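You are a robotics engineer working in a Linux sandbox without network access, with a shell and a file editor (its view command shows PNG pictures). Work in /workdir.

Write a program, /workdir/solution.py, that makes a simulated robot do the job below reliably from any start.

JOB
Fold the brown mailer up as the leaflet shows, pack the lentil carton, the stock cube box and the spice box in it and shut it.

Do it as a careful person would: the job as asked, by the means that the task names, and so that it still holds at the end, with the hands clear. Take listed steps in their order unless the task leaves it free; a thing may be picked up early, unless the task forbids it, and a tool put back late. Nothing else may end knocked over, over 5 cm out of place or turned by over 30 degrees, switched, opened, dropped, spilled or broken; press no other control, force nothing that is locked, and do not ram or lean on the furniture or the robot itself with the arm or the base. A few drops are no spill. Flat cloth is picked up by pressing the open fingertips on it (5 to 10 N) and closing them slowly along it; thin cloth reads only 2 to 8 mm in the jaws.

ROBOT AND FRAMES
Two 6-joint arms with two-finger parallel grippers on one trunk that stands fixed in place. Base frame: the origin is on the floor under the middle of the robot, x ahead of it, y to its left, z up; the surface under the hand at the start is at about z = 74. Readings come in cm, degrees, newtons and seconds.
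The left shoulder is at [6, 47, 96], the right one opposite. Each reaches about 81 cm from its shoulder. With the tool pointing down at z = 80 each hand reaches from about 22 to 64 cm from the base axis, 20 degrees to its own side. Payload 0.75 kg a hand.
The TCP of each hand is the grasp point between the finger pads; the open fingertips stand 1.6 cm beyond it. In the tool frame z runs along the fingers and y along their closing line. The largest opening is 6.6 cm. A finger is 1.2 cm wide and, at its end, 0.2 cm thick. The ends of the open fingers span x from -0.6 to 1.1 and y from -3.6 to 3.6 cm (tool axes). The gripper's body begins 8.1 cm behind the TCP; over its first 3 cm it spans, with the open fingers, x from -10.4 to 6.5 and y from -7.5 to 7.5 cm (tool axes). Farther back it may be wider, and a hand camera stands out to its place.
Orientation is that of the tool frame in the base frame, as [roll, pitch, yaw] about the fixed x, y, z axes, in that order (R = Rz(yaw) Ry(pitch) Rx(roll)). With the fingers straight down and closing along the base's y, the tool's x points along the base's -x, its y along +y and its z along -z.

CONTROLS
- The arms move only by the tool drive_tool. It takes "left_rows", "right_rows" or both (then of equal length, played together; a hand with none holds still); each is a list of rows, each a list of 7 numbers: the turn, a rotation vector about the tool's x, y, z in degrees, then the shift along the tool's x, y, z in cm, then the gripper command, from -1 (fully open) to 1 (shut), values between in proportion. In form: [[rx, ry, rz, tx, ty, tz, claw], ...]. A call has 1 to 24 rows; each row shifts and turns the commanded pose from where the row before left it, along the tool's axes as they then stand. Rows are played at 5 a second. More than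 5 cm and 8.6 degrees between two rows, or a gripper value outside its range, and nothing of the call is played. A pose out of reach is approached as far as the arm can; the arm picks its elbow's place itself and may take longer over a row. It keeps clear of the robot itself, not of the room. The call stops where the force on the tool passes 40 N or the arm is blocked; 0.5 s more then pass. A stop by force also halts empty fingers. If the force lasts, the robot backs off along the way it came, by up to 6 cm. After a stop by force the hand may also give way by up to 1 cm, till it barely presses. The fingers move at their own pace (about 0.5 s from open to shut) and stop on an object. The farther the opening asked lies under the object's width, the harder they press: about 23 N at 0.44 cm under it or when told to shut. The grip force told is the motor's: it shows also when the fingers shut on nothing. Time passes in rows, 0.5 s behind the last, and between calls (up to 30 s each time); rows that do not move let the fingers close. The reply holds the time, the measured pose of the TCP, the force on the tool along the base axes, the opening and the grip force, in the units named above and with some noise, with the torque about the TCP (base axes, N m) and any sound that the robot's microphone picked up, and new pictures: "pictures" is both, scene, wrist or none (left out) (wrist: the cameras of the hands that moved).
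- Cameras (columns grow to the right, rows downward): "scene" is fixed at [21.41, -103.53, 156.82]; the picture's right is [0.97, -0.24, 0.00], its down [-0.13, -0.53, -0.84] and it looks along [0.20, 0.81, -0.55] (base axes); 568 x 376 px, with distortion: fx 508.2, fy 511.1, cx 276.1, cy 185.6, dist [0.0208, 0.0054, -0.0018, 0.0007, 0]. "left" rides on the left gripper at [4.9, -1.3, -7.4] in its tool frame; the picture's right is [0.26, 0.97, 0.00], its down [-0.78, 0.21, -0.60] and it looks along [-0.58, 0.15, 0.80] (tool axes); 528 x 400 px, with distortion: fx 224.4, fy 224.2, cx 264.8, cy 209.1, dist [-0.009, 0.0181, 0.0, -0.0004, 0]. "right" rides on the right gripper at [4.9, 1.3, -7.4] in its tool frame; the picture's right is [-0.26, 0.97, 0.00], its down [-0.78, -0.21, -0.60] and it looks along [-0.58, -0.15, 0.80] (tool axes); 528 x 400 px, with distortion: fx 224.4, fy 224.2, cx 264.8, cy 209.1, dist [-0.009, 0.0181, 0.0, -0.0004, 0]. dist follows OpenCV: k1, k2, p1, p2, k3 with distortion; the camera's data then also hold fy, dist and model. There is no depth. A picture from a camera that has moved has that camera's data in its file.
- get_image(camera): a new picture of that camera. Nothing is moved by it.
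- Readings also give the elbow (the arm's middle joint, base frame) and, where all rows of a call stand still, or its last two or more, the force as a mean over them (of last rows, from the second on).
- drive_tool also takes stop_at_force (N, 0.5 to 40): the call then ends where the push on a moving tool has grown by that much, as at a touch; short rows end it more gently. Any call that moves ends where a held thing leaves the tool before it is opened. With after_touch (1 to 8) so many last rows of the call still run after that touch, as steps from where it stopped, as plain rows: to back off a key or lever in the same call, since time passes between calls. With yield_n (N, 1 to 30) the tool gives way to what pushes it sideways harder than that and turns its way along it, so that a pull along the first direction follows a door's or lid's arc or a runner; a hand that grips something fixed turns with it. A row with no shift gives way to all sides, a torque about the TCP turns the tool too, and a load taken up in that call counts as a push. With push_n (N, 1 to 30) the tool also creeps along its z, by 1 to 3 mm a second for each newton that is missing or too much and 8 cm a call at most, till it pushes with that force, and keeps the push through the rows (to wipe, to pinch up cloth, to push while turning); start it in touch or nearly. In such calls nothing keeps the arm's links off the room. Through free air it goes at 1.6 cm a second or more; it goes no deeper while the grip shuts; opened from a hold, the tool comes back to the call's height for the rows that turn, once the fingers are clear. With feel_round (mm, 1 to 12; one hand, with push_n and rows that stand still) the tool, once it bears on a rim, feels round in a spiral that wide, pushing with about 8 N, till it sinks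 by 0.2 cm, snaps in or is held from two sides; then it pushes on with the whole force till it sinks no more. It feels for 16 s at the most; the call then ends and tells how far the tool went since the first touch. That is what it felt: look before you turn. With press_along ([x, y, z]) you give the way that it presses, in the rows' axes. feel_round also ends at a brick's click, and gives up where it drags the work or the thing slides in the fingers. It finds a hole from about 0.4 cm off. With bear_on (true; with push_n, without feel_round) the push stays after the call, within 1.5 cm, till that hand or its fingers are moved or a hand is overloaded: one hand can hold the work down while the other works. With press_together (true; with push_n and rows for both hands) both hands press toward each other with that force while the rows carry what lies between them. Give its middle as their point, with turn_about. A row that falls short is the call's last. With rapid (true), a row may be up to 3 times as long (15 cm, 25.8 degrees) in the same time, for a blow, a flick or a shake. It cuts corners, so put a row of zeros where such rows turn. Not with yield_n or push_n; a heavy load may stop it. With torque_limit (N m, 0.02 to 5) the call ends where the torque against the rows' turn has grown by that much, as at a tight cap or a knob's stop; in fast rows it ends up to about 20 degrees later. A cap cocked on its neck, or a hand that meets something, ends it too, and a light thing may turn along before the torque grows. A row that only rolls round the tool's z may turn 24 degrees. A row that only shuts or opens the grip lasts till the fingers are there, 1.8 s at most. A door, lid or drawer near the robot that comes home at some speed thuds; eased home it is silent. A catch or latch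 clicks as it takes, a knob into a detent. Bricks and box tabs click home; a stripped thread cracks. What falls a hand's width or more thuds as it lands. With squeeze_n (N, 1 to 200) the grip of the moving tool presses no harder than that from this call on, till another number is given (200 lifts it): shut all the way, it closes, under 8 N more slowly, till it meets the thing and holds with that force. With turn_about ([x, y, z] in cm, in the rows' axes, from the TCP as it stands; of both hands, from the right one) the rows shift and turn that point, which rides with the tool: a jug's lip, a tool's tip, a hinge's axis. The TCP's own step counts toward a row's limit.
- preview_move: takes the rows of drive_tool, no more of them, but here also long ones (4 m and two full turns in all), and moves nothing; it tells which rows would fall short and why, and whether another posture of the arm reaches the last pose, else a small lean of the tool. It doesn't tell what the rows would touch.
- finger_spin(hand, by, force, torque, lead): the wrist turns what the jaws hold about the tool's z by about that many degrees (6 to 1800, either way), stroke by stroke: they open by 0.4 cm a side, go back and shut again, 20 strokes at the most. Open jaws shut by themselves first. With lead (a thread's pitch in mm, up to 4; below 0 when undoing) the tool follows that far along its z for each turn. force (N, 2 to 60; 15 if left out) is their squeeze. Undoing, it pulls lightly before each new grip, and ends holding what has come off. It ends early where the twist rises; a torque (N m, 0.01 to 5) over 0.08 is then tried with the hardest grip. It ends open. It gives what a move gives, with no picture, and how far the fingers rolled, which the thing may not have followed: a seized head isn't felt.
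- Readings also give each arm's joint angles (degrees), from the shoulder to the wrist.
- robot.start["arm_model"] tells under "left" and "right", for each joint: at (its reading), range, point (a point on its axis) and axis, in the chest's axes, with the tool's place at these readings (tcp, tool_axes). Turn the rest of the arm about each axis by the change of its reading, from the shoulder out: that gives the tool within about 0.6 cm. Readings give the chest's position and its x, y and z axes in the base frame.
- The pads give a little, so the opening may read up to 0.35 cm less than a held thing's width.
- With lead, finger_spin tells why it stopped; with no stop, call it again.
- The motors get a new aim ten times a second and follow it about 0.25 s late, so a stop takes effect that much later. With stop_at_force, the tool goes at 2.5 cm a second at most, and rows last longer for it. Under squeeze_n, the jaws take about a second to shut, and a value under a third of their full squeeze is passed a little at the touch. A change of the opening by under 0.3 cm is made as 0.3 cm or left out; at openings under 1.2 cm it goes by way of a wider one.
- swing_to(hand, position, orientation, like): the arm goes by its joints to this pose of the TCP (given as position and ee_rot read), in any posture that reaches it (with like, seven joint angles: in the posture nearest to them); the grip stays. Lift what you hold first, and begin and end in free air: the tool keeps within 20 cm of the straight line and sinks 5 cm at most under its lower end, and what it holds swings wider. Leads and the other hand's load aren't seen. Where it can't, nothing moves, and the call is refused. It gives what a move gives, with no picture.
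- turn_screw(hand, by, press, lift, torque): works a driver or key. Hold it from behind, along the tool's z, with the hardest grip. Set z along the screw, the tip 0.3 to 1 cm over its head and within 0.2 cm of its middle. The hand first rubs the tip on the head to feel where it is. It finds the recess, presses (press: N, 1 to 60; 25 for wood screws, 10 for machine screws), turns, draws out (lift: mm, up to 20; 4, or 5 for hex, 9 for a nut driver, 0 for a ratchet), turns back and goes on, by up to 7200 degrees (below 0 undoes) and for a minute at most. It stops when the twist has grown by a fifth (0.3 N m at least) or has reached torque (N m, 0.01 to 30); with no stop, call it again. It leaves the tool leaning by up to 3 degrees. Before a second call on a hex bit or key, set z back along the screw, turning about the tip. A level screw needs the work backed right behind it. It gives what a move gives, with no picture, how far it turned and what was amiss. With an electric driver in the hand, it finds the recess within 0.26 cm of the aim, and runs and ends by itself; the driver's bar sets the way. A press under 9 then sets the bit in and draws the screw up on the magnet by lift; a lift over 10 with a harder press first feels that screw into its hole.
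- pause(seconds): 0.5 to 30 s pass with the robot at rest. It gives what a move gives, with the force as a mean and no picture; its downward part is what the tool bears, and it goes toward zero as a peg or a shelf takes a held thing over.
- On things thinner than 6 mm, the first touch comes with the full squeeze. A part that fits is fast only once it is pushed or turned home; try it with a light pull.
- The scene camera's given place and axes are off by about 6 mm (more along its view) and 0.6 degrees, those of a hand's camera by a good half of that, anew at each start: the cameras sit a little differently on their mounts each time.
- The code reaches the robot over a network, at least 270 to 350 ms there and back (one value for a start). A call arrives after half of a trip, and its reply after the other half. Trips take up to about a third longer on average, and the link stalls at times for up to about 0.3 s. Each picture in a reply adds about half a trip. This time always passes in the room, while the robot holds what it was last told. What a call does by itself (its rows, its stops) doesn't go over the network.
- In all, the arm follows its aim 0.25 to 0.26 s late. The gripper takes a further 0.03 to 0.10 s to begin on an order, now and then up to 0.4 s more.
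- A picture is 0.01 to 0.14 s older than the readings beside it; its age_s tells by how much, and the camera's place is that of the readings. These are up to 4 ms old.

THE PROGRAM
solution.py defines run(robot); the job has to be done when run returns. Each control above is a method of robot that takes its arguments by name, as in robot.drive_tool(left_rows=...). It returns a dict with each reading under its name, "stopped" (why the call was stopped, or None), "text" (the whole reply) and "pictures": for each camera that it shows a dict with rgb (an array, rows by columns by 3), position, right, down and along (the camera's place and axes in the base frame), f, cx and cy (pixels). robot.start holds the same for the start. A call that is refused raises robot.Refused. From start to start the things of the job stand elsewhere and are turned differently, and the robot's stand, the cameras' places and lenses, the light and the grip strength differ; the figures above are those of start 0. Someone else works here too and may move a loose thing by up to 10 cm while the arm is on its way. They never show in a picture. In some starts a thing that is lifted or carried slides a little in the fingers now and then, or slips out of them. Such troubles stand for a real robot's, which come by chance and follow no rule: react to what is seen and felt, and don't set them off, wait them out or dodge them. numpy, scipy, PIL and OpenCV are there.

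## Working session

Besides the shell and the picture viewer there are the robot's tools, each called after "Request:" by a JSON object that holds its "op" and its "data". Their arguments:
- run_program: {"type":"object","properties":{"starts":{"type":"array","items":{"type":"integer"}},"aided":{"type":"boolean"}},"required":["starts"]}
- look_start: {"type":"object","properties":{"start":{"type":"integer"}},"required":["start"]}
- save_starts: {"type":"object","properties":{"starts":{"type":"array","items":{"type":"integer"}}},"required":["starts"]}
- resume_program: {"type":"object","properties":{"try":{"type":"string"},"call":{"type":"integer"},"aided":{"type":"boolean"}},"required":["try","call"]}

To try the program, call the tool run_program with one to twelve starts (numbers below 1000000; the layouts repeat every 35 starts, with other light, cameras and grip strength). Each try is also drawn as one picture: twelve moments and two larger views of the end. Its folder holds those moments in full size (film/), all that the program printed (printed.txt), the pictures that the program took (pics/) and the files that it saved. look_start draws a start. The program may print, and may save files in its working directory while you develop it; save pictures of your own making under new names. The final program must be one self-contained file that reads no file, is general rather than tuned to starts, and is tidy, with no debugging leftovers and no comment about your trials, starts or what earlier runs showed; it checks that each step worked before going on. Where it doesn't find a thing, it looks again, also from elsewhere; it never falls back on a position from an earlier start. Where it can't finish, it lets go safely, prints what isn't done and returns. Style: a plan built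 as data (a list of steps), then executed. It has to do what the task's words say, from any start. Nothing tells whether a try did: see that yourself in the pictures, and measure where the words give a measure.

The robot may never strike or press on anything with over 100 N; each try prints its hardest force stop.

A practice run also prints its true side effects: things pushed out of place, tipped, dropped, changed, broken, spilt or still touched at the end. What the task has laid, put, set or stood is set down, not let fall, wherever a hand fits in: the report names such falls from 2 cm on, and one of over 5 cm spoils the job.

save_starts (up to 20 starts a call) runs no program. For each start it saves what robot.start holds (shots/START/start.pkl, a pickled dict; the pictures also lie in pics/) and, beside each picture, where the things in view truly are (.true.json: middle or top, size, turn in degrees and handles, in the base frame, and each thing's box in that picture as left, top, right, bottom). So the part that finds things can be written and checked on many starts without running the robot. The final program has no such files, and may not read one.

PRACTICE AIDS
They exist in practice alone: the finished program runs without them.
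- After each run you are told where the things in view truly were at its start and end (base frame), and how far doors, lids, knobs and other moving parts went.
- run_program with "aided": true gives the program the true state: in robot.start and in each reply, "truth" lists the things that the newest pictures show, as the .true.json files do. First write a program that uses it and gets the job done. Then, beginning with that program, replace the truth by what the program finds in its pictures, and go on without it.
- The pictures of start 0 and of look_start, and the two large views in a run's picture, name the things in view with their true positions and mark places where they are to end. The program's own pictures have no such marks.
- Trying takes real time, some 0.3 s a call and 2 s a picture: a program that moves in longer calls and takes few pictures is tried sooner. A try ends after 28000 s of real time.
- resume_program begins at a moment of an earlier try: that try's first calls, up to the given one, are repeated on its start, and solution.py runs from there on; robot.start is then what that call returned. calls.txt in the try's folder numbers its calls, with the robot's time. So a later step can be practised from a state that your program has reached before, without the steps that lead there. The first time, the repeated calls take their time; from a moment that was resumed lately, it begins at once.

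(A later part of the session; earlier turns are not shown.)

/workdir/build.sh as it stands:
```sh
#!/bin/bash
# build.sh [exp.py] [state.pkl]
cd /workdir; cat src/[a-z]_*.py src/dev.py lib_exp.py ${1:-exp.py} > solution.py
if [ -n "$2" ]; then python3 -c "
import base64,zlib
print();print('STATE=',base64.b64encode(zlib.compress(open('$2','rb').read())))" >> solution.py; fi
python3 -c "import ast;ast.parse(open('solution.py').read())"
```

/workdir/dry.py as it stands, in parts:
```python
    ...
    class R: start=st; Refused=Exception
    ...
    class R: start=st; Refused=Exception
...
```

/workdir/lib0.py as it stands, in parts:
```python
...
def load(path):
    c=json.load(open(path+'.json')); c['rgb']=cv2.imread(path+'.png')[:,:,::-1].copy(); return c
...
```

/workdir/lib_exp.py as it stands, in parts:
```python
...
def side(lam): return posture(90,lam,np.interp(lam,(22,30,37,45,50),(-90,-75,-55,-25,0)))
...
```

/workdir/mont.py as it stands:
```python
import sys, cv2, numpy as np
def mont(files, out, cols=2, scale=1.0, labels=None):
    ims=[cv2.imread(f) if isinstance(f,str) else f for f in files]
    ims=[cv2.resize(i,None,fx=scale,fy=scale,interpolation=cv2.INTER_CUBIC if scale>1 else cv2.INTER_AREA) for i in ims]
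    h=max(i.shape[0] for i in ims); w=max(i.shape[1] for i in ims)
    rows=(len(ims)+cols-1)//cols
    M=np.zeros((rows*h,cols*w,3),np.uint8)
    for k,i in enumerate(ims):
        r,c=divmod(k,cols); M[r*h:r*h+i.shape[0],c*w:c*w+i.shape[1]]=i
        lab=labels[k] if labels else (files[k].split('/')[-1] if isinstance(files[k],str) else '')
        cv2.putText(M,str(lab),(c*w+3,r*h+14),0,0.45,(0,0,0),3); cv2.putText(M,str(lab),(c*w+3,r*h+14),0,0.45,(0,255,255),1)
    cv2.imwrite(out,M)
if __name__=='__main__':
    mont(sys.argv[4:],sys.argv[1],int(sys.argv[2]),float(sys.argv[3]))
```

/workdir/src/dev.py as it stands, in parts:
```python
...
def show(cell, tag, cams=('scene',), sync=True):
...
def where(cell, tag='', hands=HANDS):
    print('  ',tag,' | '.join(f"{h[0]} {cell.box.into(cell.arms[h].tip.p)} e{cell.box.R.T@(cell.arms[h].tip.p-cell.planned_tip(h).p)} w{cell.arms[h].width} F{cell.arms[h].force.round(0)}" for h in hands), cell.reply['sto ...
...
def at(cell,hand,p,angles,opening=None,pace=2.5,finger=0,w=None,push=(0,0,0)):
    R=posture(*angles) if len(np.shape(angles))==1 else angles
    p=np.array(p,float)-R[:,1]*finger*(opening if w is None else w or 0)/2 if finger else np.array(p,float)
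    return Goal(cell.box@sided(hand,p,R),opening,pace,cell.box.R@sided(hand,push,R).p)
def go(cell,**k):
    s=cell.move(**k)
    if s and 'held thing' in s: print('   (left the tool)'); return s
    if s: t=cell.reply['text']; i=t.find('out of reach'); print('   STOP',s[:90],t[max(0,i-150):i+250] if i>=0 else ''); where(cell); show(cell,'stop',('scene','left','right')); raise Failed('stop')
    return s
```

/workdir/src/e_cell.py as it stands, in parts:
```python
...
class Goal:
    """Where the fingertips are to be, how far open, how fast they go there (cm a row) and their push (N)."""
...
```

```bash
cd /workdir && cat src/c_cam.py src/f_find.py
```

```text
# ---------------------------------------------------------------- pictures

class Picture:
    """A picture with its lens.  Its frame (x right, y down, z along) is the best estimate so far."""

    def __init__(self, data, frame, hand=None, joints=None):
        self.rgb = np.asarray(data["rgb"], np.float32)
        self.focal = vec(data["f"], data.get("fy", data["f"]))
        self.centre = vec(data["cx"], data["cy"])
        self.dist = np.array(data.get("dist", np.zeros(5)), float)
        self.frame, self.hand, self.joints = frame, hand, joints
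        self.size = vec(self.rgb.shape[1], self.rgb.shape[0])
        self.grey = self.rgb.mean(axis=2)
        self.warmth = (self.rgb[..., 0] - self.rgb[..., 2]) / (self.grey + 15)
        self.green = (self.rgb[..., 1] - (self.rgb[..., 0] + self.rgb[..., 2]) / 2) / (self.grey + 15)
        black = (self.rgb[..., 0] < 85) & (self.rgb[..., 0] - self.rgb[..., 2] < 12 + 0.3 * self.grey)
        robot = cv2.morphologyEx(black.astype(np.uint8), cv2.MORPH_OPEN, np.ones((6, 6), np.uint8))
        self.free = 1.0 - cv2.dilate(robot, np.ones((7, 7), np.uint8))
        self.cool, self.warm = self.table_and_card_warmth()

    def table_and_card_warmth(self):
        """The two colours that fill the work area, under this camera's colour cast."""
        pixels = np.stack(np.meshgrid(np.arange(4, self.size[0], 5), np.arange(4, self.size[1], 5)), axis=-1)
        spots = self.on_level(pixels, TABLE)
        warmth = self.sample(self.warmth, pixels)
        use = ((abs(spots[..., 0] - 41) < 23) & (abs(spots[..., 1]) < 34) & (self.sample(self.grey, pixels) > 105)
               & (abs(self.sample(self.green, pixels)) < 0.07) & (abs(warmth - 0.12) < 0.35))
        warmth, cool, warm = warmth[use], -0.04, 0.26
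        for _ in range(4):
            low = warmth < cool + 0.14
            cool = np.median(warmth[low]) if low.sum() > 25 else cool
            warm = np.percentile(warmth[~low], 35) if (~low).sum() > 25 else cool + 0.3
        return cool, float(np.clip(warm, cool + 0.2, cool + 0.36))

    def on_level(self, pixels, z):
        rays = self.rays(pixels) @ self.frame.R.T
        return self.frame.p + rays * ((z - self.frame.p[2]) / np.minimum(rays[..., 2:], -1e-3))

    def project(self, points, frame=None):
        q = (frame or self.frame).into(points)
        xy = q[..., :2] / np.maximum(q[..., 2:], 0.5)
        xy = xy / np.maximum(1, np.linalg.norm(xy, axis=-1, keepdims=True) / 2.0)
        x, y = xy[..., 0], xy[..., 1]
        k1, k2, p1, p2, k3 = self.dist
        r2 = x * x + y * y
        radial = 1 + r2 * (k1 + r2 * (k2 + r2 * k3))
        bent = np.stack([x * radial + 2 * p1 * x * y + p2 * (r2 + 2 * x * x),
                         y * radial + 2 * p2 * x * y + p1 * (r2 + 2 * y * y)], axis=-1)
        return np.where(q[..., 2:] > 0.5, bent * self.focal + self.centre, -1000.0)

    def rays(self, pixels):
        """Unit directions through these pixels, in the camera's axes."""
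        pixels = np.asarray(pixels, float)
        plain = ((pixels - self.centre) / self.focal).reshape(-1, 1, 2)
        xy = cv2.undistortPoints(plain, np.eye(3), self.dist).reshape(pixels.shape)
        return unit(np.concatenate([xy, np.ones_like(xy[..., :1])], axis=-1))

    def inside(self, pixels, margin=3):
        return ((pixels > margin) & (pixels < self.size - 1 - margin)).all(axis=-1)

    @staticmethod
    def sample(image, pixels):
        return map_coordinates(image, [pixels[..., 1], pixels[..., 0]], order=1, mode="nearest")

    def normals(self, points, tangents, outward, frame=None):
        """Pixels of edge points, and the unit normals of the edge there that point outward."""
        pixels = self.project(points, frame)
        along = self.project(points + 0.01 * tangents, frame) - pixels + 1e-9
        normal = unit(along[:, ::-1] * (1, -1))
        side = ((self.project(points + 0.01 * outward, frame) - pixels) * normal).sum(axis=1)
        return pixels, normal * np.where(side < 0, -1, 1)[:, None]


def given_frame(data):
    return Frame(data["position"], nearest_rotation(np.array([data["right"], data["down"], data["along"]]).T))


def find_steps(profiles, offsets, width, allowed=None):
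    """Where each profile falls most steeply (to a fraction of a sample), and by how much."""
    total = np.cumsum(np.pad(profiles, ((0, 0), (width + 1, width)), mode="edge"), axis=1)
    n = profiles.shape[1]
    fall = (total[:, width:width + n] - total[:, :n] - total[:, 2 * width + 1:] + total[:, width + 1:width + 1 + n]) / width
    score = fall * (1 - 0.35 * (offsets / offsets[-1]) ** 2)
    best = np.clip((score if allowed is None else np.where(allowed, score, -1e3)).argmax(axis=1), 1, n - 2)
    rows = np.arange(len(best))
    a, b, c = (fall[rows, best + k] for k in (-1, 0, 1))
    fraction = np.clip((a - c) / (2 * np.minimum(a - 2 * b + c, -1e-9)), -1, 1)
    peak = (b >= a) & (b >= c) & (True if allowed is None else allowed[rows, best])
    return offsets[best] + fraction * (offsets[1] - offsets[0]), np.where(peak, b, 0.0)


def finger_edges(opening):
    """Points on the outline of both fingers as a hand camera sees it, in the tool's frame."""
    points, tangents, outward = [], [], []
    for s in (-1, 1):
        near, far, back, pad, middle = (vec(x, s * (opening / 2 + y), z) for x, y, z in (
            (0.892, 0.034, 1.737), (-0.094, -0.005, 1.643), (1.708, 1.663, -2.2), (-1.56, 0.383, -2.6),
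            (0.3, 0.5, -0.5)))
        for a, b, shares in ((near, far, np.linspace(0.2, 0.8, 6)), (near, back, np.linspace(0.05, 0.95, 12)),
                             (far, pad, np.linspace(0.05, 0.95, 12))):
            for share in shares:
                points.append(a + share * (b - a))
                tangents.append(unit(b - a))
                outward.append(unit(points[-1] - middle))
    return np.array(points), np.array(tangents), np.array(outward)


def fit_mount(picture, mount, opening):
    """Where the camera truly sits on the hand, from the dark fingers in its picture."""
    points, tangents, outward = finger_edges(opening)
    spread = vec(0.3, 0.3, 0.35, 0.22, 0.22, 0.22)
    change = np.zeros(6)
    for reach in (32, 24, 14, 8, 4, 3):
        pixels, normal = picture.normals(points, tangents, outward, mount.nudged(change))
        offsets = np.arange(-reach, reach + 0.1, 0.5)
        grey = picture.sample(picture.grey, pixels[:, None] + offsets[:, None] * normal[:, None])
        dark = np.roll(grey, 5, axis=1) < 80
        shift, fall = find_steps(-grey, offsets, 3, dark if reach > 4 else None)
        seen = pixels + shift[:, None] * normal
        weight = (fall > 25) / 0.4

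        def gaps(x):
            return ((picture.project(points, mount.nudged(x)) - seen) * normal).sum(axis=1)
        for _ in range(3):
            robust = weight / np.sqrt(1 + (gaps(change) / (0.2 * reach)) ** 2)
            change, _ = least_squares(lambda x: np.r_[gaps(x) * robust, x / spread], change, 1)
    return mount.nudged(change), np.mean((weight > 0) & (abs(gaps(change)) < 1))


def skyline(picture, box, angles):
    """The edge points of the mailer that this picture should show against the background."""
    frames = panel_frames(angles)
    eye = box.into(picture.frame.p)
    names, flat, points, tangents, outward = [], [], [], [], []
    for name, frame in frames.items():
        edge, normal = EDGES[name]
        names += [name] * len(edge)
        tangent = np.cross(normal, [0, 0, 1])
        sight = unit(edge - frame.into(eye))
        across = unit(np.cross(sight, tangent))
        across *= np.where((across * normal).sum(axis=1) < 0, -1, 1)[:, None]
        facing = (sight * normal).sum(axis=1) < 0
        lift = np.sign(across[:, 2]) * np.where(facing, 0.25, 1.0) * CARD / 2
        flat.append(edge + lift[:, None] * vec(0, 0, 1))
        points.append(frame.out(flat[-1]))
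        tangents.append(tangent @ frame.R.T)
        outward.append(across @ frame.R.T)
    flat, points, tangents, outward = map(np.concatenate, (flat, points, tangents, outward))
    distance = np.linalg.norm(points - eye, axis=1)
    keep = picture.inside(picture.project(box.out(points)))
    for gap in (0.25, 0.6):
        keep &= np.isinf(first_hit(frames, eye, unit(points + gap * outward - eye))[0])
    keep &= abs(first_hit(frames, eye, unit(points - 0.3 * outward - eye))[0] - distance) < 3
    return np.array(names)[keep], flat[keep], points[keep], tangents[keep], outward[keep]


def measure_skyline(picture, box, angles, reach):
    """Looks along the edge normals for the step from brown card to the cooler background."""
    names, flat, points, tangents, outward = skyline(picture, box, angles)
    if not len(names):
        return names, flat, np.zeros((0, 2)), np.zeros((0, 2))
    pixels, normal = picture.normals(box.out(points), tangents @ box.R.T, outward @ box.R.T)
    offsets = np.arange(-reach - 1, reach + 1.1, 0.5)
    line = pixels[:, None] + offsets[:, None] * normal[:, None]
    warmth = picture.sample(picture.warmth, line)
    clear = (picture.sample(picture.free, line) > 0.99) & picture.inside(line)
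    shift, fall = find_steps(np.clip(warmth, picture.cool, picture.warm), offsets, 4, clear)
    good = fall > 0.4 * (picture.warm - picture.cool)
    return names[good], flat[good], (pixels + shift[:, None] * normal)[good], normal[good]


# ---------------------------------------------------------------- finding the blank, and calibrating on it

def top_view(picture, z, step):
    """The pixels of a grid on a level plane, with which of them the picture shows."""
    x, y = np.meshgrid(np.arange(5, 80, step), np.arange(-50, 50, step), indexing="ij")
    grid = np.stack([x, y, np.full_like(x, z)], axis=-1)
    pixels = picture.project(grid)
    return grid, pixels, picture.inside(pixels) & (picture.sample(picture.free, pixels) > 0.99)


def find_blank(pictures):
    """The place of the flat blank that best matches the brown in these pictures, and how well it does."""
    step, evidence = 0.5, 0
    for picture in pictures:
        grid, pixels, shown = top_view(picture, TABLE + CARD, step)
        brown = (picture.sample(picture.warmth, pixels) - picture.cool) / (picture.warm - picture.cool)
        brown[(abs(picture.sample(picture.green, pixels)) > 0.09) | (brown > 2.2)] = 0
        evidence = evidence + shown * np.clip(2 * brown - 1, -1, 1)
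    evidence = np.pad(np.clip(evidence, -1, 1), 64).astype(np.float32)
    x, y = np.meshgrid(*[np.arange(-64, 65) * step] * 2, indexing="ij")
    best = (-1, None)
    for yaw in np.arange(-60, 61, 2.0):
        flat = np.stack([x, y, 0 * x], axis=-1) @ rot_z(yaw)
        card = np.any([in_panel(name, flat) for name in PANELS], axis=0).astype(np.uint8)
        rim = cv2.dilate(card, np.ones((9, 9), np.uint8)) - card
        match = cv2.matchTemplate(evidence, card.astype(np.float32) - rim, cv2.TM_CCORR) / (card.sum() + rim.sum())
        index = np.unravel_index(match.argmax(), match.shape)
        if match[index] > best[0]:
            best = (match[index], on_table(*grid[index][:2], yaw))
    return best[1], best[0]


def fit_camera(picture, box, angles, spread, reaches):
    """Moves the picture's frame till the mailer's edges fit; returns the fit's information and its size."""
    start, change = picture.frame, np.zeros(6)
    for reach in reaches:
        _, flat, seen, normal = measure_skyline(picture, box, angles, reach)
        points = box.out(flat)

        def gaps(x):
            return ((picture.project(points, start.nudged(x)) - seen) * normal).sum(axis=1)
        for _ in range(3):
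            weight = 1 / (1 + (gaps(change) / (0.25 * reach)) ** 2)
            change, information = least_squares(lambda x: np.r_[gaps(x) * weight, x / spread], change, 1)
        picture.frame = start.nudged(change)
    return information, int((abs(gaps(change)) < 0.7).sum())


def add_view(cell, picture, rough):
    """Keeps a picture of the flat blank for the calibration, if enough of its outline fits."""
    spread = vec(0.8, 0.8, 0.8, 2.5, 2.5, 2.5) if rough else vec(0.4, 0.4, 0.4, 1, 1, 1)
    information, count = fit_camera(picture, cell.box, {}, spread, (24, 16, 10, 6, 3, 3) if rough else (10, 6, 3, 3))
    if count >= 50:
        floor = np.diag(vec(0.05, 0.05, 0.05, 0.15, 0.15, 0.15) ** 2) * (1 if picture.hand else 0.05)
        weight = np.linalg.cholesky(np.linalg.inv(np.linalg.inv(information) + floor)).T
        cell.views.append((picture.hand, picture.joints, cell.box.inverse() @ picture.frame, weight))
    return count >= 50


def calibrate(cell):
    """Fits both arms' errors, the scene camera and the blank's place to all views of the flat blank."""
    scene = given_frame(cell.robot.start["pictures"]["scene"])
    spread = np.r_[np.tile([1.0, 1.0, 1.2, 2.5, 2.0, 2.5, 0.3, 0.3, 0.3, 0.06, 0.06, 0.12], 2),
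                   [0.5, 0.5, 0.8, 0.4, 0.4, 0.4], [20, 20, 40]]
    start = cell.box

    def unpack(x):
        return {"left": x[:12], "right": x[12:24]}, scene.nudged(x[24:30]), start.nudged([*x[30:32], 0, 0, 0, x[32]])

    def misfits(x):
        errors, scene_frame, box = unpack(x)
        result = []
        for hand, joints, seen, weight in cell.views:
            arm = cell.arms.get(hand)
            camera = arm.true_tool(joints, errors[hand]) @ arm.mount if hand else scene_frame
            gap = (box @ seen).inverse() @ camera
            result.append(weight @ np.r_[gap.p, rotvec(gap.R)])
        return np.array(result)

    x, trust = np.zeros(33), np.ones((len(cell.views), 1))
    for _ in range(4):
        x, _ = least_squares(lambda x: np.r_[(misfits(x) * trust).ravel(), x / spread], x, 1)
        sizes = np.linalg.norm(misfits(x), axis=1, keepdims=True)
        trust = 1 / np.sqrt(1 + (sizes / 6) ** 2)
    errors, cell.scene, cell.box = unpack(x)
    for hand, arm in cell.arms.items():
        arm.errors = errors[hand]
    return sizes.ravel()


LOOKOUTS = [((-2, -17, 19), (50, -5, 0)), ((0, -15, 9), (90, 0, 0)), ((-1, -12, 9), (90, 35, 70)),
            ((-4, -8, 9), (10, 20, 0)), ((2, -10, 9), (70, 35, -60))]


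def survey(cell):
    """Finds the blank and learns each arm's errors from several views of it."""
    start = cell.robot.start
    for hand, arm in cell.arms.items():
        arm.mount, share = fit_mount(cell.picture(hand, start), arm.mount, arm.width)
        if share < 0.5:
            raise Failed(f"the {hand} camera does not show its fingers")
    pictures = [cell.picture(camera, start) for camera in ("scene", *HANDS)]
    cell.box, match = find_blank(pictures)
    for picture in pictures:
        add_view(cell, picture, True)
    calibrate(cell)
    for hand, arm in cell.arms.items():
        cell.swing(hand, arm.tip)
    for number, (p, angles) in enumerate(LOOKOUTS):
        centre = on_table(min(cell.box.p[0], 34), cell.box.p[1] / 2, 0)
        cell.move(**{hand: [Goal(centre @ sided(hand, p, posture(*angles)), WIDEST, 4)] for hand in HANDS})
        for hand in HANDS:
            add_view(cell, cell.picture(hand), number < 2)
        sizes = calibrate(cell)
    return match, sizes
```

```bash
cd /workdir && cat dry.py view.py lib0.py && ls runs | tail -8 && ls runs/041_start14 runs/041_start14/pics | head -60
```

```text
import pickle,sys,numpy as np
src=open('solution.py').read(); G={'__name__':'sol'}; exec(src,G); globals().update({k:v for k,v in G.items() if not k.startswith('__')})
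from scipy.spatial import cKDTree
def fresh(i=14):
    st=pickle.load(open(f'shots/{i}/start.pkl','rb'))
    class R: start=st; Refused=Exception
    c=Cell(R); c.box=on_table(33,0,0); return c
def reach(c,hand,goal,seeds=None):
    a=c.arms[hand]; best=None
    for roll in (0,-90,90):
        s=a.rest.copy(); s[5]=np.clip(s[5]+roll,*a.limits[5])
        j,m=a.joints_for(goal.tip,s)
        if best is None or m<best[1]-0.01: best=(j,m)
    j,m=best
    return j,m,np.minimum(j-a.limits[:,0],a.limits[:,1]-j).min()
def boxpts(x,y,z,d=0.8):
    g=np.stack(np.meshgrid(*[np.linspace(a,b,int(abs(b-a)/d)+2) for a,b in (x,y,z)],indexing='ij'),-1)
    m=np.ones(g.shape[:3],bool); m[1:-1,1:-1,1:-1]=False; return g[m]
def gripper(hand,w):
    "point clouds in the tool frame"
    s=-SIDE[hand]; sh=[]
    for f in (-1,1):
        for d in np.arange(1.5,8.1,0.6):
            for x in np.linspace(-0.1-0.34*d,0.9+0.21*d,4):
                for y in (0.09*d,0.42*d): sh.append((x,f*(w/2+y),1.68-d))
    return dict(shank=np.array(sh),rail=boxpts((-3.2,3.2),(-7.5,7.5),(-8.1,-12.5)),cam=boxpts((3.2,6.5),(s*1.3-2.3,s*1.3+2.3),(-7,-11)),
        stalk=boxpts((-10.4,-3),(-1.2,1.2),(-8.1,-11)),wrist=boxpts((-3.2,3.2),(-3.2,3.2),(-12.5,-24),1.3))
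_g=np.stack(np.meshgrid(np.arange(-12,29,0.4),np.arange(-22.4,22.5,0.4)),-1).reshape(-1,2)
PP={n:np.c_[_g[in_panel(n,_g)],np.full(in_panel(n,_g).sum(),0.15)] for n in PANELS}
def clearance(cell,tips,angles,box):
    out={}; fr=panel_frames(angles); P=np.concatenate([box.out(fr[n].out(PP[n])) for n in PANELS]); N=np.concatenate([[n]*len(PP[n]) for n in PANELS]); T=cKDTree(P); allp={}
    for h,(tip,w) in tips.items():
        tool=tip@TIP.inverse(); allp[h]=[]
        for k,p in gripper(h,w).items():
            p=tool.out(p); allp[h].append(p); d,i=T.query(p); j=d.argmin()
            out[f'{h[0]}.{k}-{N[i[j]]}']=d[j]+(0.6 if k=='shank' else -0.15)
            out[f'{h[0]}.{k}-table']=p[:,2].min()-TABLE+(0.6 if k=='shank' else 0)
            out[f'{h[0]}.{k}-platform']=np.maximum(p[:,0]-16.5,p[:,2]-84.3).min()+0.8
            out[f'{h[0]}.{k}-marble']=min(np.hypot(np.maximum(np.hypot(p[:,0]-40,p[:,1]+37)-8,0),np.maximum(p[:,2]-77,0)).min(),np.hypot(np.maximum(np.hypot(p[:,0]-40,p[:,1]+37)-3.5,0),np.maximum(p[:,2]-83,0)).min())
    out['hands']=cKDTree(np.concatenate(allp['left'])).query(np.concatenate(allp['right']))[0].min()-1.5
    return out
def dry(verbose=False,fn=None,cell=None):
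    st=pickle.load(open('shots/14/start.pkl','rb'))
    class R: start=st; Refused=Exception
    cell=cell or (restore(R,STATE) if STATE else fresh())
    for a in cell.arms.values(): a.joints=a.aim
    cell.true={}; sample=cell.sample_paths; last={}
    def sample_paths(paths):
        rows=sample(paths); worst={}; marks=[getattr(g,'angles',None) for g in max(paths.values(),key=len)]; goals=max(paths.values(),key=len); hand=max(paths,key=lambda h:len(paths[h]))
        k=0; ang=dict(cell.angles)
        for i in range(len(rows[hand])):
            atgoal=k<len(goals) and np.linalg.norm(rows[hand][i][0].p-goals[k].tip.p)<1e-6
            if marks[min(k,len(goals)-1)] is not None:
                if atgoal: ang.update(marks[k])
                else: continue
            k+=atgoal
            tips={h:(rows[h][i][:2] if h in rows else (cell.planned_tip(h),cell.arms[h].opening)) for h in HANDS}
            for n,d in clearance(cell,tips,ang,cell.box).items():
                if d<worst.get(n,(1.0,))[0]: worst[n]=(d,k)
        last['w']=' '.join(f'{n}:{d:.1f}@{k}' for n,(d,k) in worst.items()); cell.angles=ang
        return rows
    def play(commands,**o):
        for h,fr in commands.items():
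            a=cell.arms[h]; a.joints=a.aim; a.opening=a.width=fr[-1][1]
            j=a.aim; mg=np.minimum(j-a.limits[:,0],a.limits[:,1]-j).min()
            if verbose or mg<5 or last.get('w') or abs(j[4])<10 or j[2]>155: print('  dry',h[0],len(fr),'j',j.round(0).astype(int),'tip',cell.box.into(a.tip.p),last.pop('w',''))
    cell.robot=R; R.swing_to=lambda **k:{}
    cell.play=play; cell.sample_paths=sample_paths; cell.settle=lambda *a:None
    G['show']=lambda *a,**k:{}; G['checkpoint']=lambda *a:None; G['where']=lambda *a,**k:None; G['survey']=lambda c:None
    G['print']=lambda *a,**k:None; G['DRY']=True
    try: (fn or experiment)(cell); print('dry ok')
    except Failed as e: print('FAILED',e)
if __name__=='__main__' and len(sys.argv)>1: dry(sys.argv[1]=='v')
def configs(c,hand,goals,label=''):
    "joint ranges along a path for both wrist branches, without limits"
    a=c.arms[hand]; lim=a.limits.copy(); a.limits=np.array([[-999,999]]*6,float); a.limits[1:3]=lim[1:3]
    best=None
    for j4 in (0,60,-60):
        s=a.rest.copy(); s[3]=j4
        j,m=a.joints_for(goals[0].tip,s)
        if best is None or m<best[1]-0.01: best=(j,m)
    j0=best[0]
    for flip in (0,1):
        j=j0.copy()
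        if flip: j[3]+=180; j[4]*=-1; j[5]+=180
        J=[];miss=0
        for g0,g1 in zip([goals[0]]+goals[:-1],goals):
            for sh in (0.25,0.5,0.75,1):
                j,m=a.joints_for(g0.tip.toward(g1.tip,sh),j); J.append(j); miss=max(miss,m)
        J=np.array(J)
        for k in (3,5): J[:,k]-=360*np.round((J[:,k].max()+J[:,k].min())/720)
        mg=np.minimum(J-lim[:,0],lim[:,1]-J).min()
        print(label,'j5' ,'+' if J[0,4]>0 else '-',' '.join(f"{lo:.0f}..{hi:.0f}" for lo,hi in zip(J.min(0),J.max(0))),f'miss {miss:.1f} margin {mg:.0f} sing {abs(J[:,4]).min():.0f}')
    a.limits=lim
# view.py run [filter...] : montage of logged pictures, scene cropped round the work
import sys,pickle,glob,numpy as np,cv2
from mont import mont
d=sorted(glob.glob('runs/*'))[-1] if sys.argv[1]=='last' else glob.glob(f'runs/{int(sys.argv[1]):03d}_*')[0]
L=pickle.load(open(d+'/log.pkl','rb'))
sel=sys.argv[2:]
ims=[];labs=[]
for i,l in enumerate(L):
    if sel and not any(s==l['tag'] or s==l['tag']+':'+l['cam'] or s==l['cam'] for s in sel): continue
    im=np.ascontiguousarray(np.asarray(l['data']['rgb'],np.uint8)[:,:,::-1])
    im=cv2.resize(im[95:315,130:380],(400,352),interpolation=cv2.INTER_CUBIC) if l['cam']=='scene' else cv2.resize(im,(400,303),interpolation=cv2.INTER_AREA)
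    ims.append(im); labs.append(l['tag']+':'+l['cam'])
mont(ims,'v/a.png',min(len(ims),4 if len(ims)>6 else 3),1.0,labs); print(d,len(ims))
import numpy as np, cv2, pickle, json
from scipy.spatial.transform import Rotation as Rot
def RPY(r): return Rot.from_euler('xyz',r,degrees=True).as_matrix()
def Rz(a): return Rot.from_euler('z',a,degrees=True).as_matrix()
def Ry(a): return Rot.from_euler('y',a,degrees=True).as_matrix()
def Rx(a): return Rot.from_euler('x',a,degrees=True).as_matrix()
DOWN=np.diag([-1.,1,-1])
def camR(c):
    R=np.array([c['right'],c['down'],c['along']],float).T
    u,s,vt=np.linalg.svd(R); return u@vt
def proj(c,P,R=None,p=None):
    R=camR(c) if R is None else R; p=np.array(c['position']) if p is None else p
    Q=(np.asarray(P,float)-p)@R
    x=Q[...,0]/Q[...,2]; y=Q[...,1]/Q[...,2]; k1,k2,p1,p2,k3=c['dist']; r2=x*x+y*y
    d=1+k1*r2+k2*r2*r2
    return np.stack([c['f']*(x*d+2*p1*x*y+p2*(r2+2*x*x))+c['cx'], c['fy']*(y*d+p1*(r2+2*y*y)+2*p2*x*y)+c['cy']],-1)
def ray(c,uv):
    K=np.array([[c['f'],0,c['cx']],[0,c['fy'],c['cy']],[0,0,1]])
    n=cv2.undistortPoints(np.array(uv,float).reshape(-1,1,2),K,np.array(c['dist'],float)).reshape(-1,2)
    return np.c_[n,np.ones(len(n))]
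def onplane(c,uv,z):
    d=ray(c,uv)@camR(c).T; p=np.array(c['position']); return p+d*((z-p[2])/d[:,2])[:,None]
def load(path):
    c=json.load(open(path+'.json')); c['rgb']=cv2.imread(path+'.png')[:,:,::-1].copy(); return c
def truth(i):
    T={}
    for c in ['scene','left','right']:
        for t in json.load(open(f'shots/{i}/pics/000_{c}.true.json'))['things']: T[t['name']]=t
    return T
def rv(v): return Rot.from_rotvec(v).as_matrix()
def logR(R): return Rot.from_matrix(R).as_rotvec()
class Kin:
    def __init__(s,m,chest=np.array([0,0,96.])):
        k=[0,1,3,4,5,6]
        s.at=np.array(m['at'])[k]; s.rng=np.array(m['range'])[k]; s.pt=np.array(m['point'])[k]+chest
        s.ax=np.array(m['axis'])[k]; s.ax/=np.linalg.norm(s.ax,axis=1)[:,None]
        s.tcp=np.array(m['tcp'])+chest; u,_,vt=np.linalg.svd(np.array(m['tool_axes']).T); s.R0=u@vt
    def fk(s,q,full=False):
        R=np.eye(3); t=np.zeros(3); P=[];A=[]
        for a,p,d in zip(s.ax,s.pt,np.radians(q-s.at)):
            P.append(R@p+t); A.append(R@a); r=cv2.Rodrigues(a*d)[0]; t=t+R@(p-r@p); R=R@r
        p=R@s.tcp+t
        return (p,R@s.R0,np.array(P),np.array(A)) if full else (p,R@s.R0)
    def ik(s,p,R,q=None):
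        q=s.at.copy() if q is None else np.array(q,float)
        for i in range(80):
            p1,R1,P,A=s.fk(q,True); e=np.r_[p-p1,20*cv2.Rodrigues(R@R1.T)[0].ravel()]
            if np.linalg.norm(e)<0.01: break
            J=np.r_[np.cross(A,p1-P).T,20*A.T]
            dq=np.degrees(np.linalg.solve(J.T@J+1.0*np.eye(6),J.T@e)); dq*=min(1,15/np.abs(dq).max())
            q=np.clip(q+dq,s.rng[:,0],s.rng[:,1])
        return q,np.linalg.norm(e)
036_start14
036_start21
036_start3
037_start14
038_start14
039_start14
040_start14
041_start14
runs/041_start14:
calls.txt
film
film.png
log.pkl
pics
printed.txt
solution.py
state_side1.pkl

runs/041_start14/pics:
339_right.json
339_right.png
344_scene.json
344_scene.png
346_scene.json
346_scene.png
348_scene.json
348_scene.png
349_left.json
349_left.png
352_scene.json
352_scene.png
353_left.json
353_left.png
361_scene.json
361_scene.png
362_left.json
362_left.png
364_scene.json
364_scene.png
365_left.json
365_left.png
367_scene.json
367_scene.png
368_left.json
368_left.png
370_scene.json
370_scene.png
371_left.json
371_left.png
373_scene.json
373_scene.png
374_left.json
374_left.png
377_scene.json
377_scene.png
378_left.json
378_left.png
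```

```bash
cd /workdir && cat runs/041_start14/printed.txt && python3 view.py last
```

```text
[F] [40.9, 1.7, 74.1] 4.7 F=92 B=75 Lfe=78 Lbe=77 Li=13 Rfe=78 Rbe=75 Ri=14
[F0] [40.9, 1.7, 74.1] 4.7 F=88 B=75 Lfe=78 Li=13 Rfe=78 Rbe=75 Ri=14
[B] [40.9, 1.7, 74.1] 4.7 F=88 B=92 lid=4 Lfe=78 Lbe=77 Lw=5 Rfe=78 Rbe=75
[B0] [40.9, 1.8, 74.1] 4.7 F=88 B=87 lid=2 Lfe=78 Li=13 Lw=2 Rfe=78 Rbe=75 Ri=14 Rw=-1
   half l [-2.2 10.2 10.2] e[0.  0.  0.1] w2.5 F[-4.  4.  2.] | r [-1.8 -4.8  0.4] e[ 0. -0. -0.] w0.0 F[-1. -1. 17.] 
[half] [40.9, 1.8, 74.1] 4.7 F=80 B=79 Lfe=87 Lbe=87 Lo=80 Lt=7 Li=25 Lw=2 Rfe=78 Rbe=75
   up l [-0.9  7.8  5.7] e[0.3 0.2 0.3] w5.5 F[-4.  6.  3.] | r [-1.8 -4.8  0.4] e[ 0. -0. -0.] w0.0 F[-1. -2. 18.] 
[up] [40.9, 1.8, 74.1] 4.7 F=80 B=79 Lfe=95 Lbe=94 Lo=91 Lt=46 Li=41 Lw=2 Rfe=78 Rbe=75
   over l [-0.8  7.8  4.6] e[0.4 0.  0.2] w4.8 F[-6.  5.  4.] | r [-1.8 -4.8  0.4] e[ 0. -0. -0.] w0.0 F[-2. -2. 18.] 
[over] [40.9, 1.8, 74.1] 4.7 F=81 B=79 Lfe=93 Lbe=94 Lo=90 Lt=60 Li=50 Lw=1 Rfe=78 Rbe=75
   (left the tool)
   over l [-1.   8.1  3.6] e[0. 0. 0.] w3.62 F[-2.  2.  0.] | r [-1.8 -4.7  0.4] e[0. 0. 0.] w0.0 F[-3. -3.  1.] stopped in row 3 (left hand): the held thing left the tool; the commanded pose is now the measured one
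[over] [40.9, 1.8, 74.1] 4.7 F=81 B=80 Lfe=93 Lbe=94 Lo=90 Lt=62 Li=72 Lw=1 Rfe=78 Rbe=75
   (left the tool)
   near l [-0.7  8.4  3.5] e[0. 0. 0.] w2.08 F[-1.  1.  1.] | r [-1.7 -4.8  0.4] e[0. 0. 0.] w0.0 F[ 0.  0. -0.] stopped in row 5 (left hand): the held thing left the tool; the commanded pose is now the measured one
[near] [41.2, 1.3, 74.2] 4.5 F=81 B=80 Lfe=89 Lbe=89 Lo=89 Lt=57 Li=99 Lw=1 Rfe=78 Rbe=75
   shut l [-0.7  8.7  3.4] e[ 0.5 -0.7  1.5] w0.83 F[-4.  5.  8.] | r [-1.7 -4.8  0.4] e[-0.  0.  0.] w0.0 F[0. 1. 2.] 
[shut] [41.3, 1.0, 74.2] 4.7 F=82 B=82 Lfe=90 Lbe=90 Lo=90 Lt=59 Li=120 Lw=1 Rfe=78 Rbe=75
== checkpoint side1: call 327
runs/041_start14 18
```

View /workdir/v/a.png

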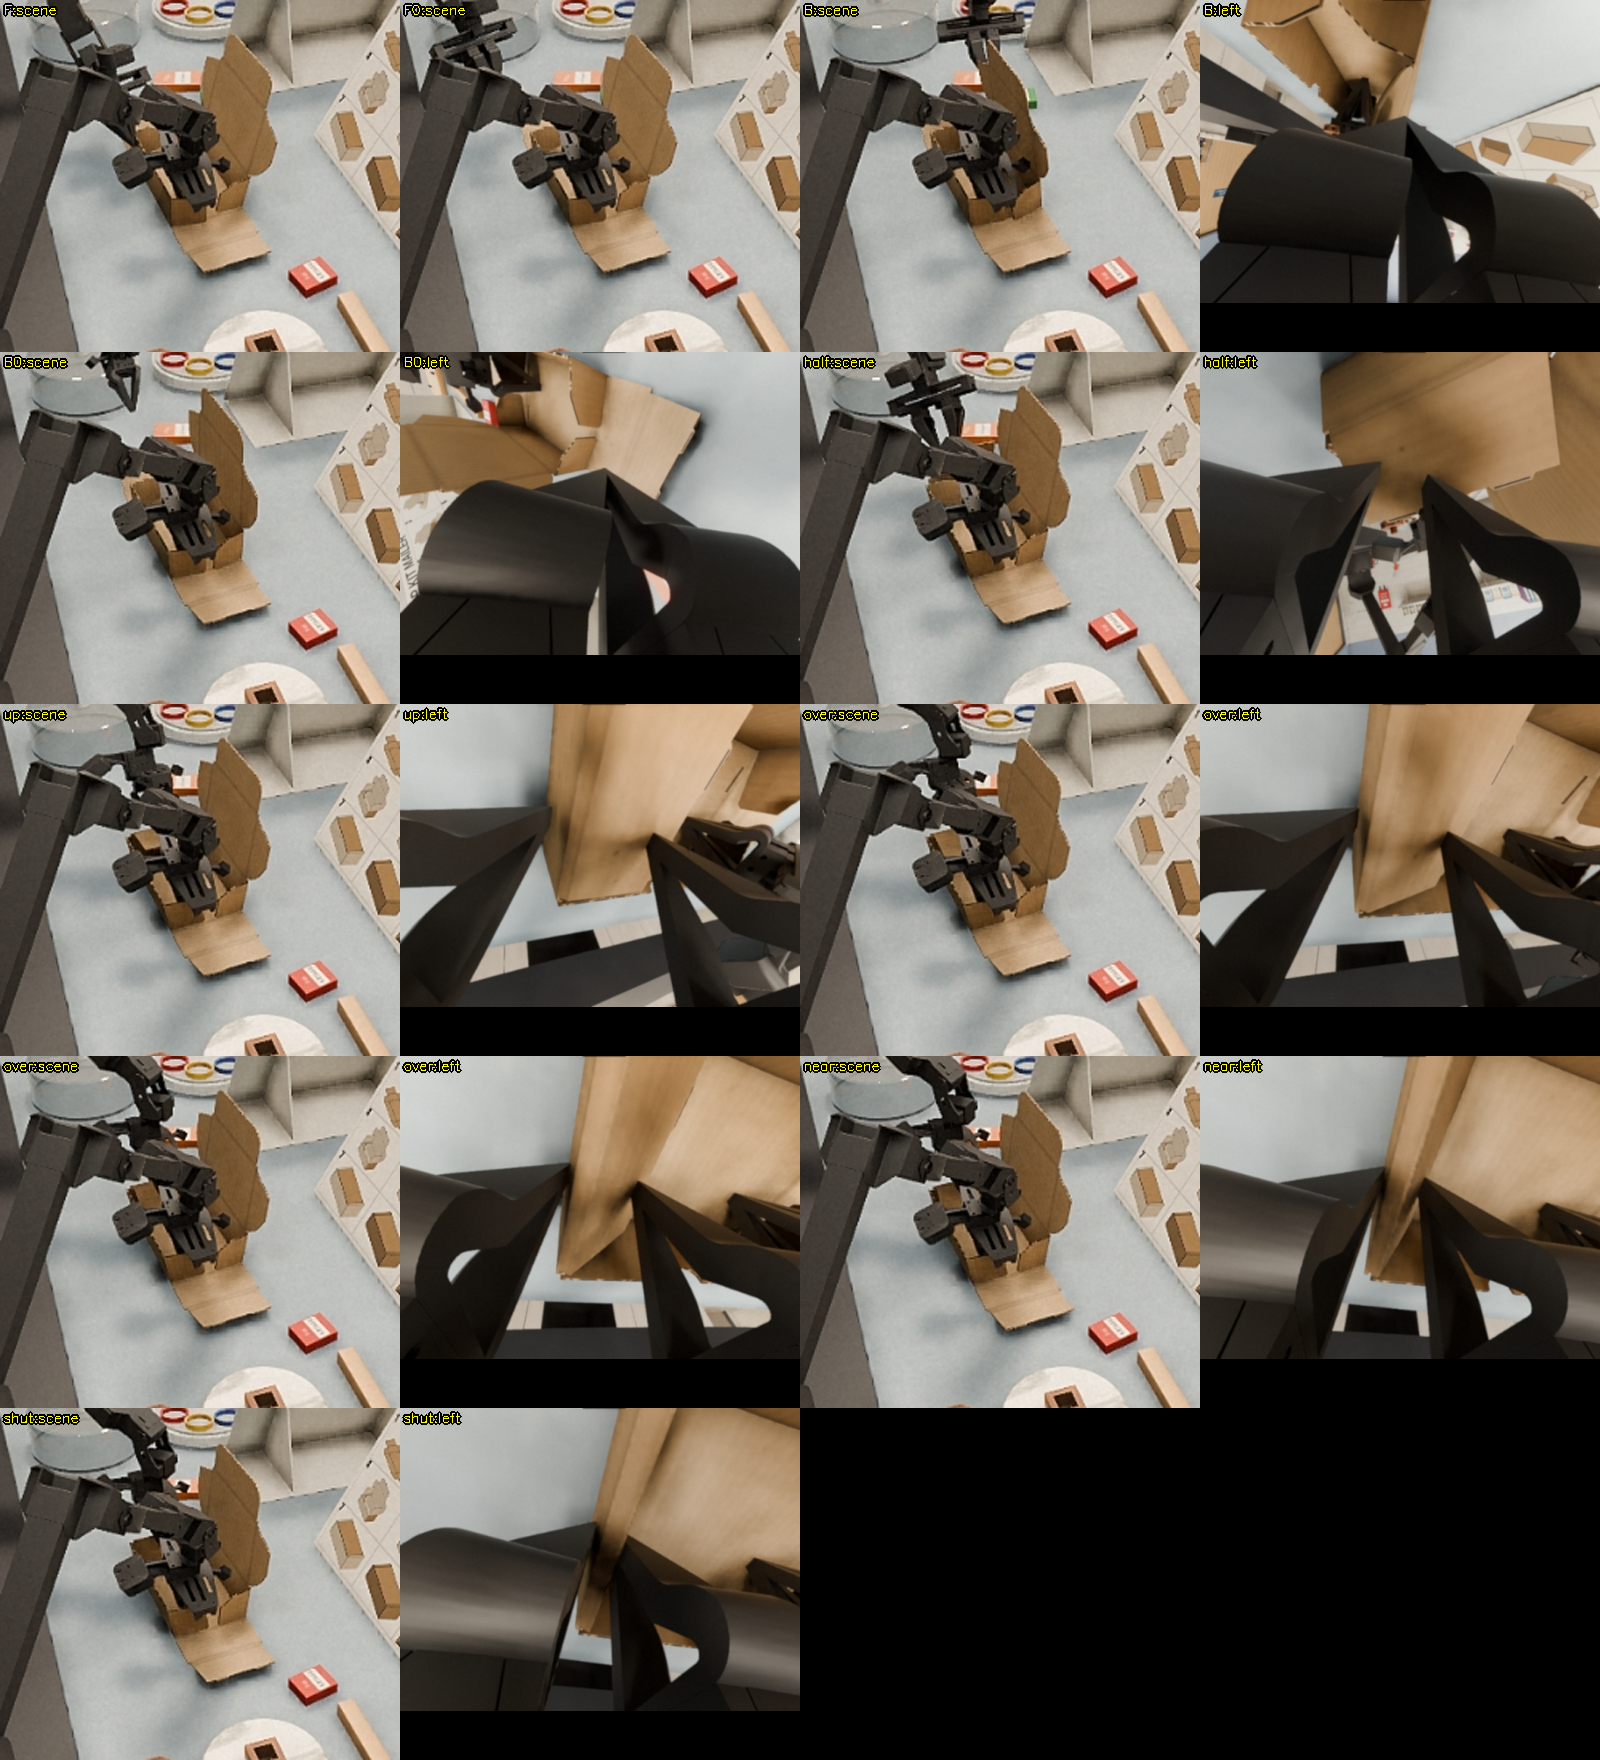

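```bash
cd /workdir && tail -8 runs/041_start14/calls.txt | cut -c1-300; python3 - <<'E'
import pickle
L=pickle.load(open('runs/041_start14/log.pkl','rb'))
for k,t in L[-1]['truth'].items():
    if 'mailer' in k: print(t)
E
cat > exp.py <<'E'
def say(cell):
    t=cell.reply['text']
    for key in ('sound','click','heard'):
        i=t.lower().find(key)
        if i>=0: print('   SOUND',t[max(0,i-40):i+120].replace('\n',' ')); break
def experiment(cell):
    L=lambda *a,**k:at(cell,'left',*a,**k); R=lambda *a,**k:at(cell,'right',*a,**k)
    print([k for k in cell.reply]); say(cell)
    go(cell,right=[R((-1.8,-4.5,0.45),side(18),0,push=(0,0,-16))]); say(cell)
    t=cell.arms['left'].tip
    cell.arms['left'].aim=cell.arms['left'].joints
    go(cell,left=[Goal(t,0,push=(0,0,-10))]); say(cell); where(cell); show(cell,'p10',('scene','left'))
    go(cell,left=[Goal(t,0,push=(0,0,-20))]); say(cell); where(cell); show(cell,'p20',('scene','left'))
    go(cell,left=[Goal(t,0)]); say(cell)
    go(cell,left=[Goal(t,2)]); say(cell); where(cell); show(cell,'o2',('scene','left'))
    go(cell,left=[Goal(t,4)]); say(cell); where(cell); show(cell,'o4',('scene','left'))
E
./build.sh exp.py runs/041_start14/state_side1.pkl && python3 dry.py q
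```

```text
320 539.0 s get_image
321 541.4 s drive_tool
322 541.7 s get_image
323 542.1 s get_image
324 544.5 s drive_tool
325 546.2 s drive_tool
326 546.5 s get_image
327 547.0 s get_image
{'name': 'brown mailer', 'centre': [41.3, 1.0, 74.2], 'size': [19.6, 11.8, 0.3], 'yaw': -85.0, 'tilt': 0, 'foot_top_z': [74.0, 74.3]}
{'name': 'brown mailer inside', 'top': [41.7, 1.0, 74.3], 'size': [15.2, 9.1], 'yaw': -85.0}
{'name': 'brown mailer left wall top', 'centre': [40.5, 10.4, 80.1], 'moves': 'turns', 'axis': [1.0, 0.08, 0.0], 'pivot': [40.5, 10.7, 79.9], 'now': 59.1, 'shut_open': [90.0, 0.0]}
{'name': 'brown mailer left inner wall', 'centre': [40.5, 10.2, 77.4], 'handles': [[40.5, 10.1, 75.4]], 'moves': 'turns', 'axis': [1.0, 0.08, 0.0], 'pivot': [40.5, 10.2, 80.3], 'now': 120.4, 'shut_open': [90.0, 0.0]}
{'name': 'brown mailer left outer wall', 'centre': [40.5, 10.8, 77.1], 'moves': 'turns', 'axis': [1.0, 0.08, 0.0], 'pivot': [40.5, 10.8, 74.1], 'now': 90.4, 'shut_open': [90.0, 0.0]}
{'name': 'brown mailer left front ear', 'centre': [36.8, 10.1, 77.3], 'handles': [[38.9, 10.3, 77.2]], 'moves': 'turns', 'axis': [0.14, 0.01, -0.99], 'pivot': [34.2, 9.9, 77.1], 'now': 89.9, 'shut_open': [90.0, 0.0]}
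{'name': 'brown mailer left back ear', 'centre': [44.2, 10.8, 77.3], 'handles': [[42.1, 10.6, 77.2]], 'moves': 'turns', 'axis': [0.14, 0.01, 0.99], 'pivot': [46.8, 11.0, 77.1], 'now': 89.9, 'shut_open': [90.0, 0.0]}
{'name': 'brown mailer right front ear', 'centre': [38.3, -9.3, 77.3], 'handles': [[40.4, -9.6, 77.2]], 'moves': 'turns', 'axis': [-0.14, -0.01, 0.99], 'pivot': [35.7, -9.0, 77.1], 'now': 78.2, 'shut_open': [90.0, 0.0]}
{'name': 'brown mailer front wall', 'centre': [35.0, 0.5, 77.0], 'moves': 'turns', 'axis': [-0.08, 1.0, 0.0], 'pivot': [35.4, 0.5, 74.2], 'now': 81.7, 'shut_open': [90.0, 0.0]}
{'name': 'brown mailer right back ear', 'centre': [45.9, -8.8, 77.3], 'handles': [[43.9, -9.5, 77.2]], 'moves': 'turns', 'axis': [-0.14, -0.01, -0.99], 'pivot': [48.3, -8.0, 77.1], 'now': 75.1, 'shut_open': [90.0, 0.0]}
{'name': 'brown mailer right outer wall', 'centre': [42.3, -11.7, 74.2], 'moves': 'turns', 'axis': [-1.0, -0.08, 0.0], 'pivot': [42.1, -8.8, 74.2], 'now': 0.1, 'shut_open': [90.0, 0.0]}
{'name': 'brown mailer back wall', 'centre': [47.6, 1.5, 77.1], 'moves': 'turns', 'axis': [0.08, -1.0, 0.0], 'pivot': [47.1, 1.5, 74.2], 'now': 81.7, 'shut_open': [90.0, 0.0]}
{'name': 'brown mailer left lid wing', 'centre': [47.8, 12.4, 85.7], 'handles': [[47.7, 14.4, 86.9]], 'moves': 'turns', 'axis': [0.13, 0.01, 0.99], 'pivot': [48.0, 10.3, 85.4], 'now': 1.4, 'shut_open': [90.0, 0.0]}
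{'name': 'brown mailer right wall top', 'centre': [42.6, -14.9, 74.2], 'moves': 'turns', 'axis': [-1.0, -0.08, 0.0], 'pivot': [42.5, -14.6, 74.2], 'now': 0.5, 'shut_open': [90.0, 0.0]}
  dry r 6 j [  47   48   76   19   48 -150] tip [-1.8 -4.5  0.4] hands:0.8@1
  dry l 4 j [  46   41   84    3   57 -129] tip [-1.2  9.4  2. ] hands:0.8@1
  dry l 4 j [  46   41   84    3   57 -129] tip [-1.2  9.4  2. ] hands:0.8@1
  dry l 7 j [  46   41   84    3   57 -129] tip [-1.2  9.4  2. ] hands:0.8@1
  dry l 1 j [  46   41   84    3   57 -129] tip [-1.2  9.4  2. ] hands:0.8@1
  dry l 1 j [  46   41   84    3   57 -129] tip [-1.2  9.4  2. ] hands:0.8@1
dry ok
```

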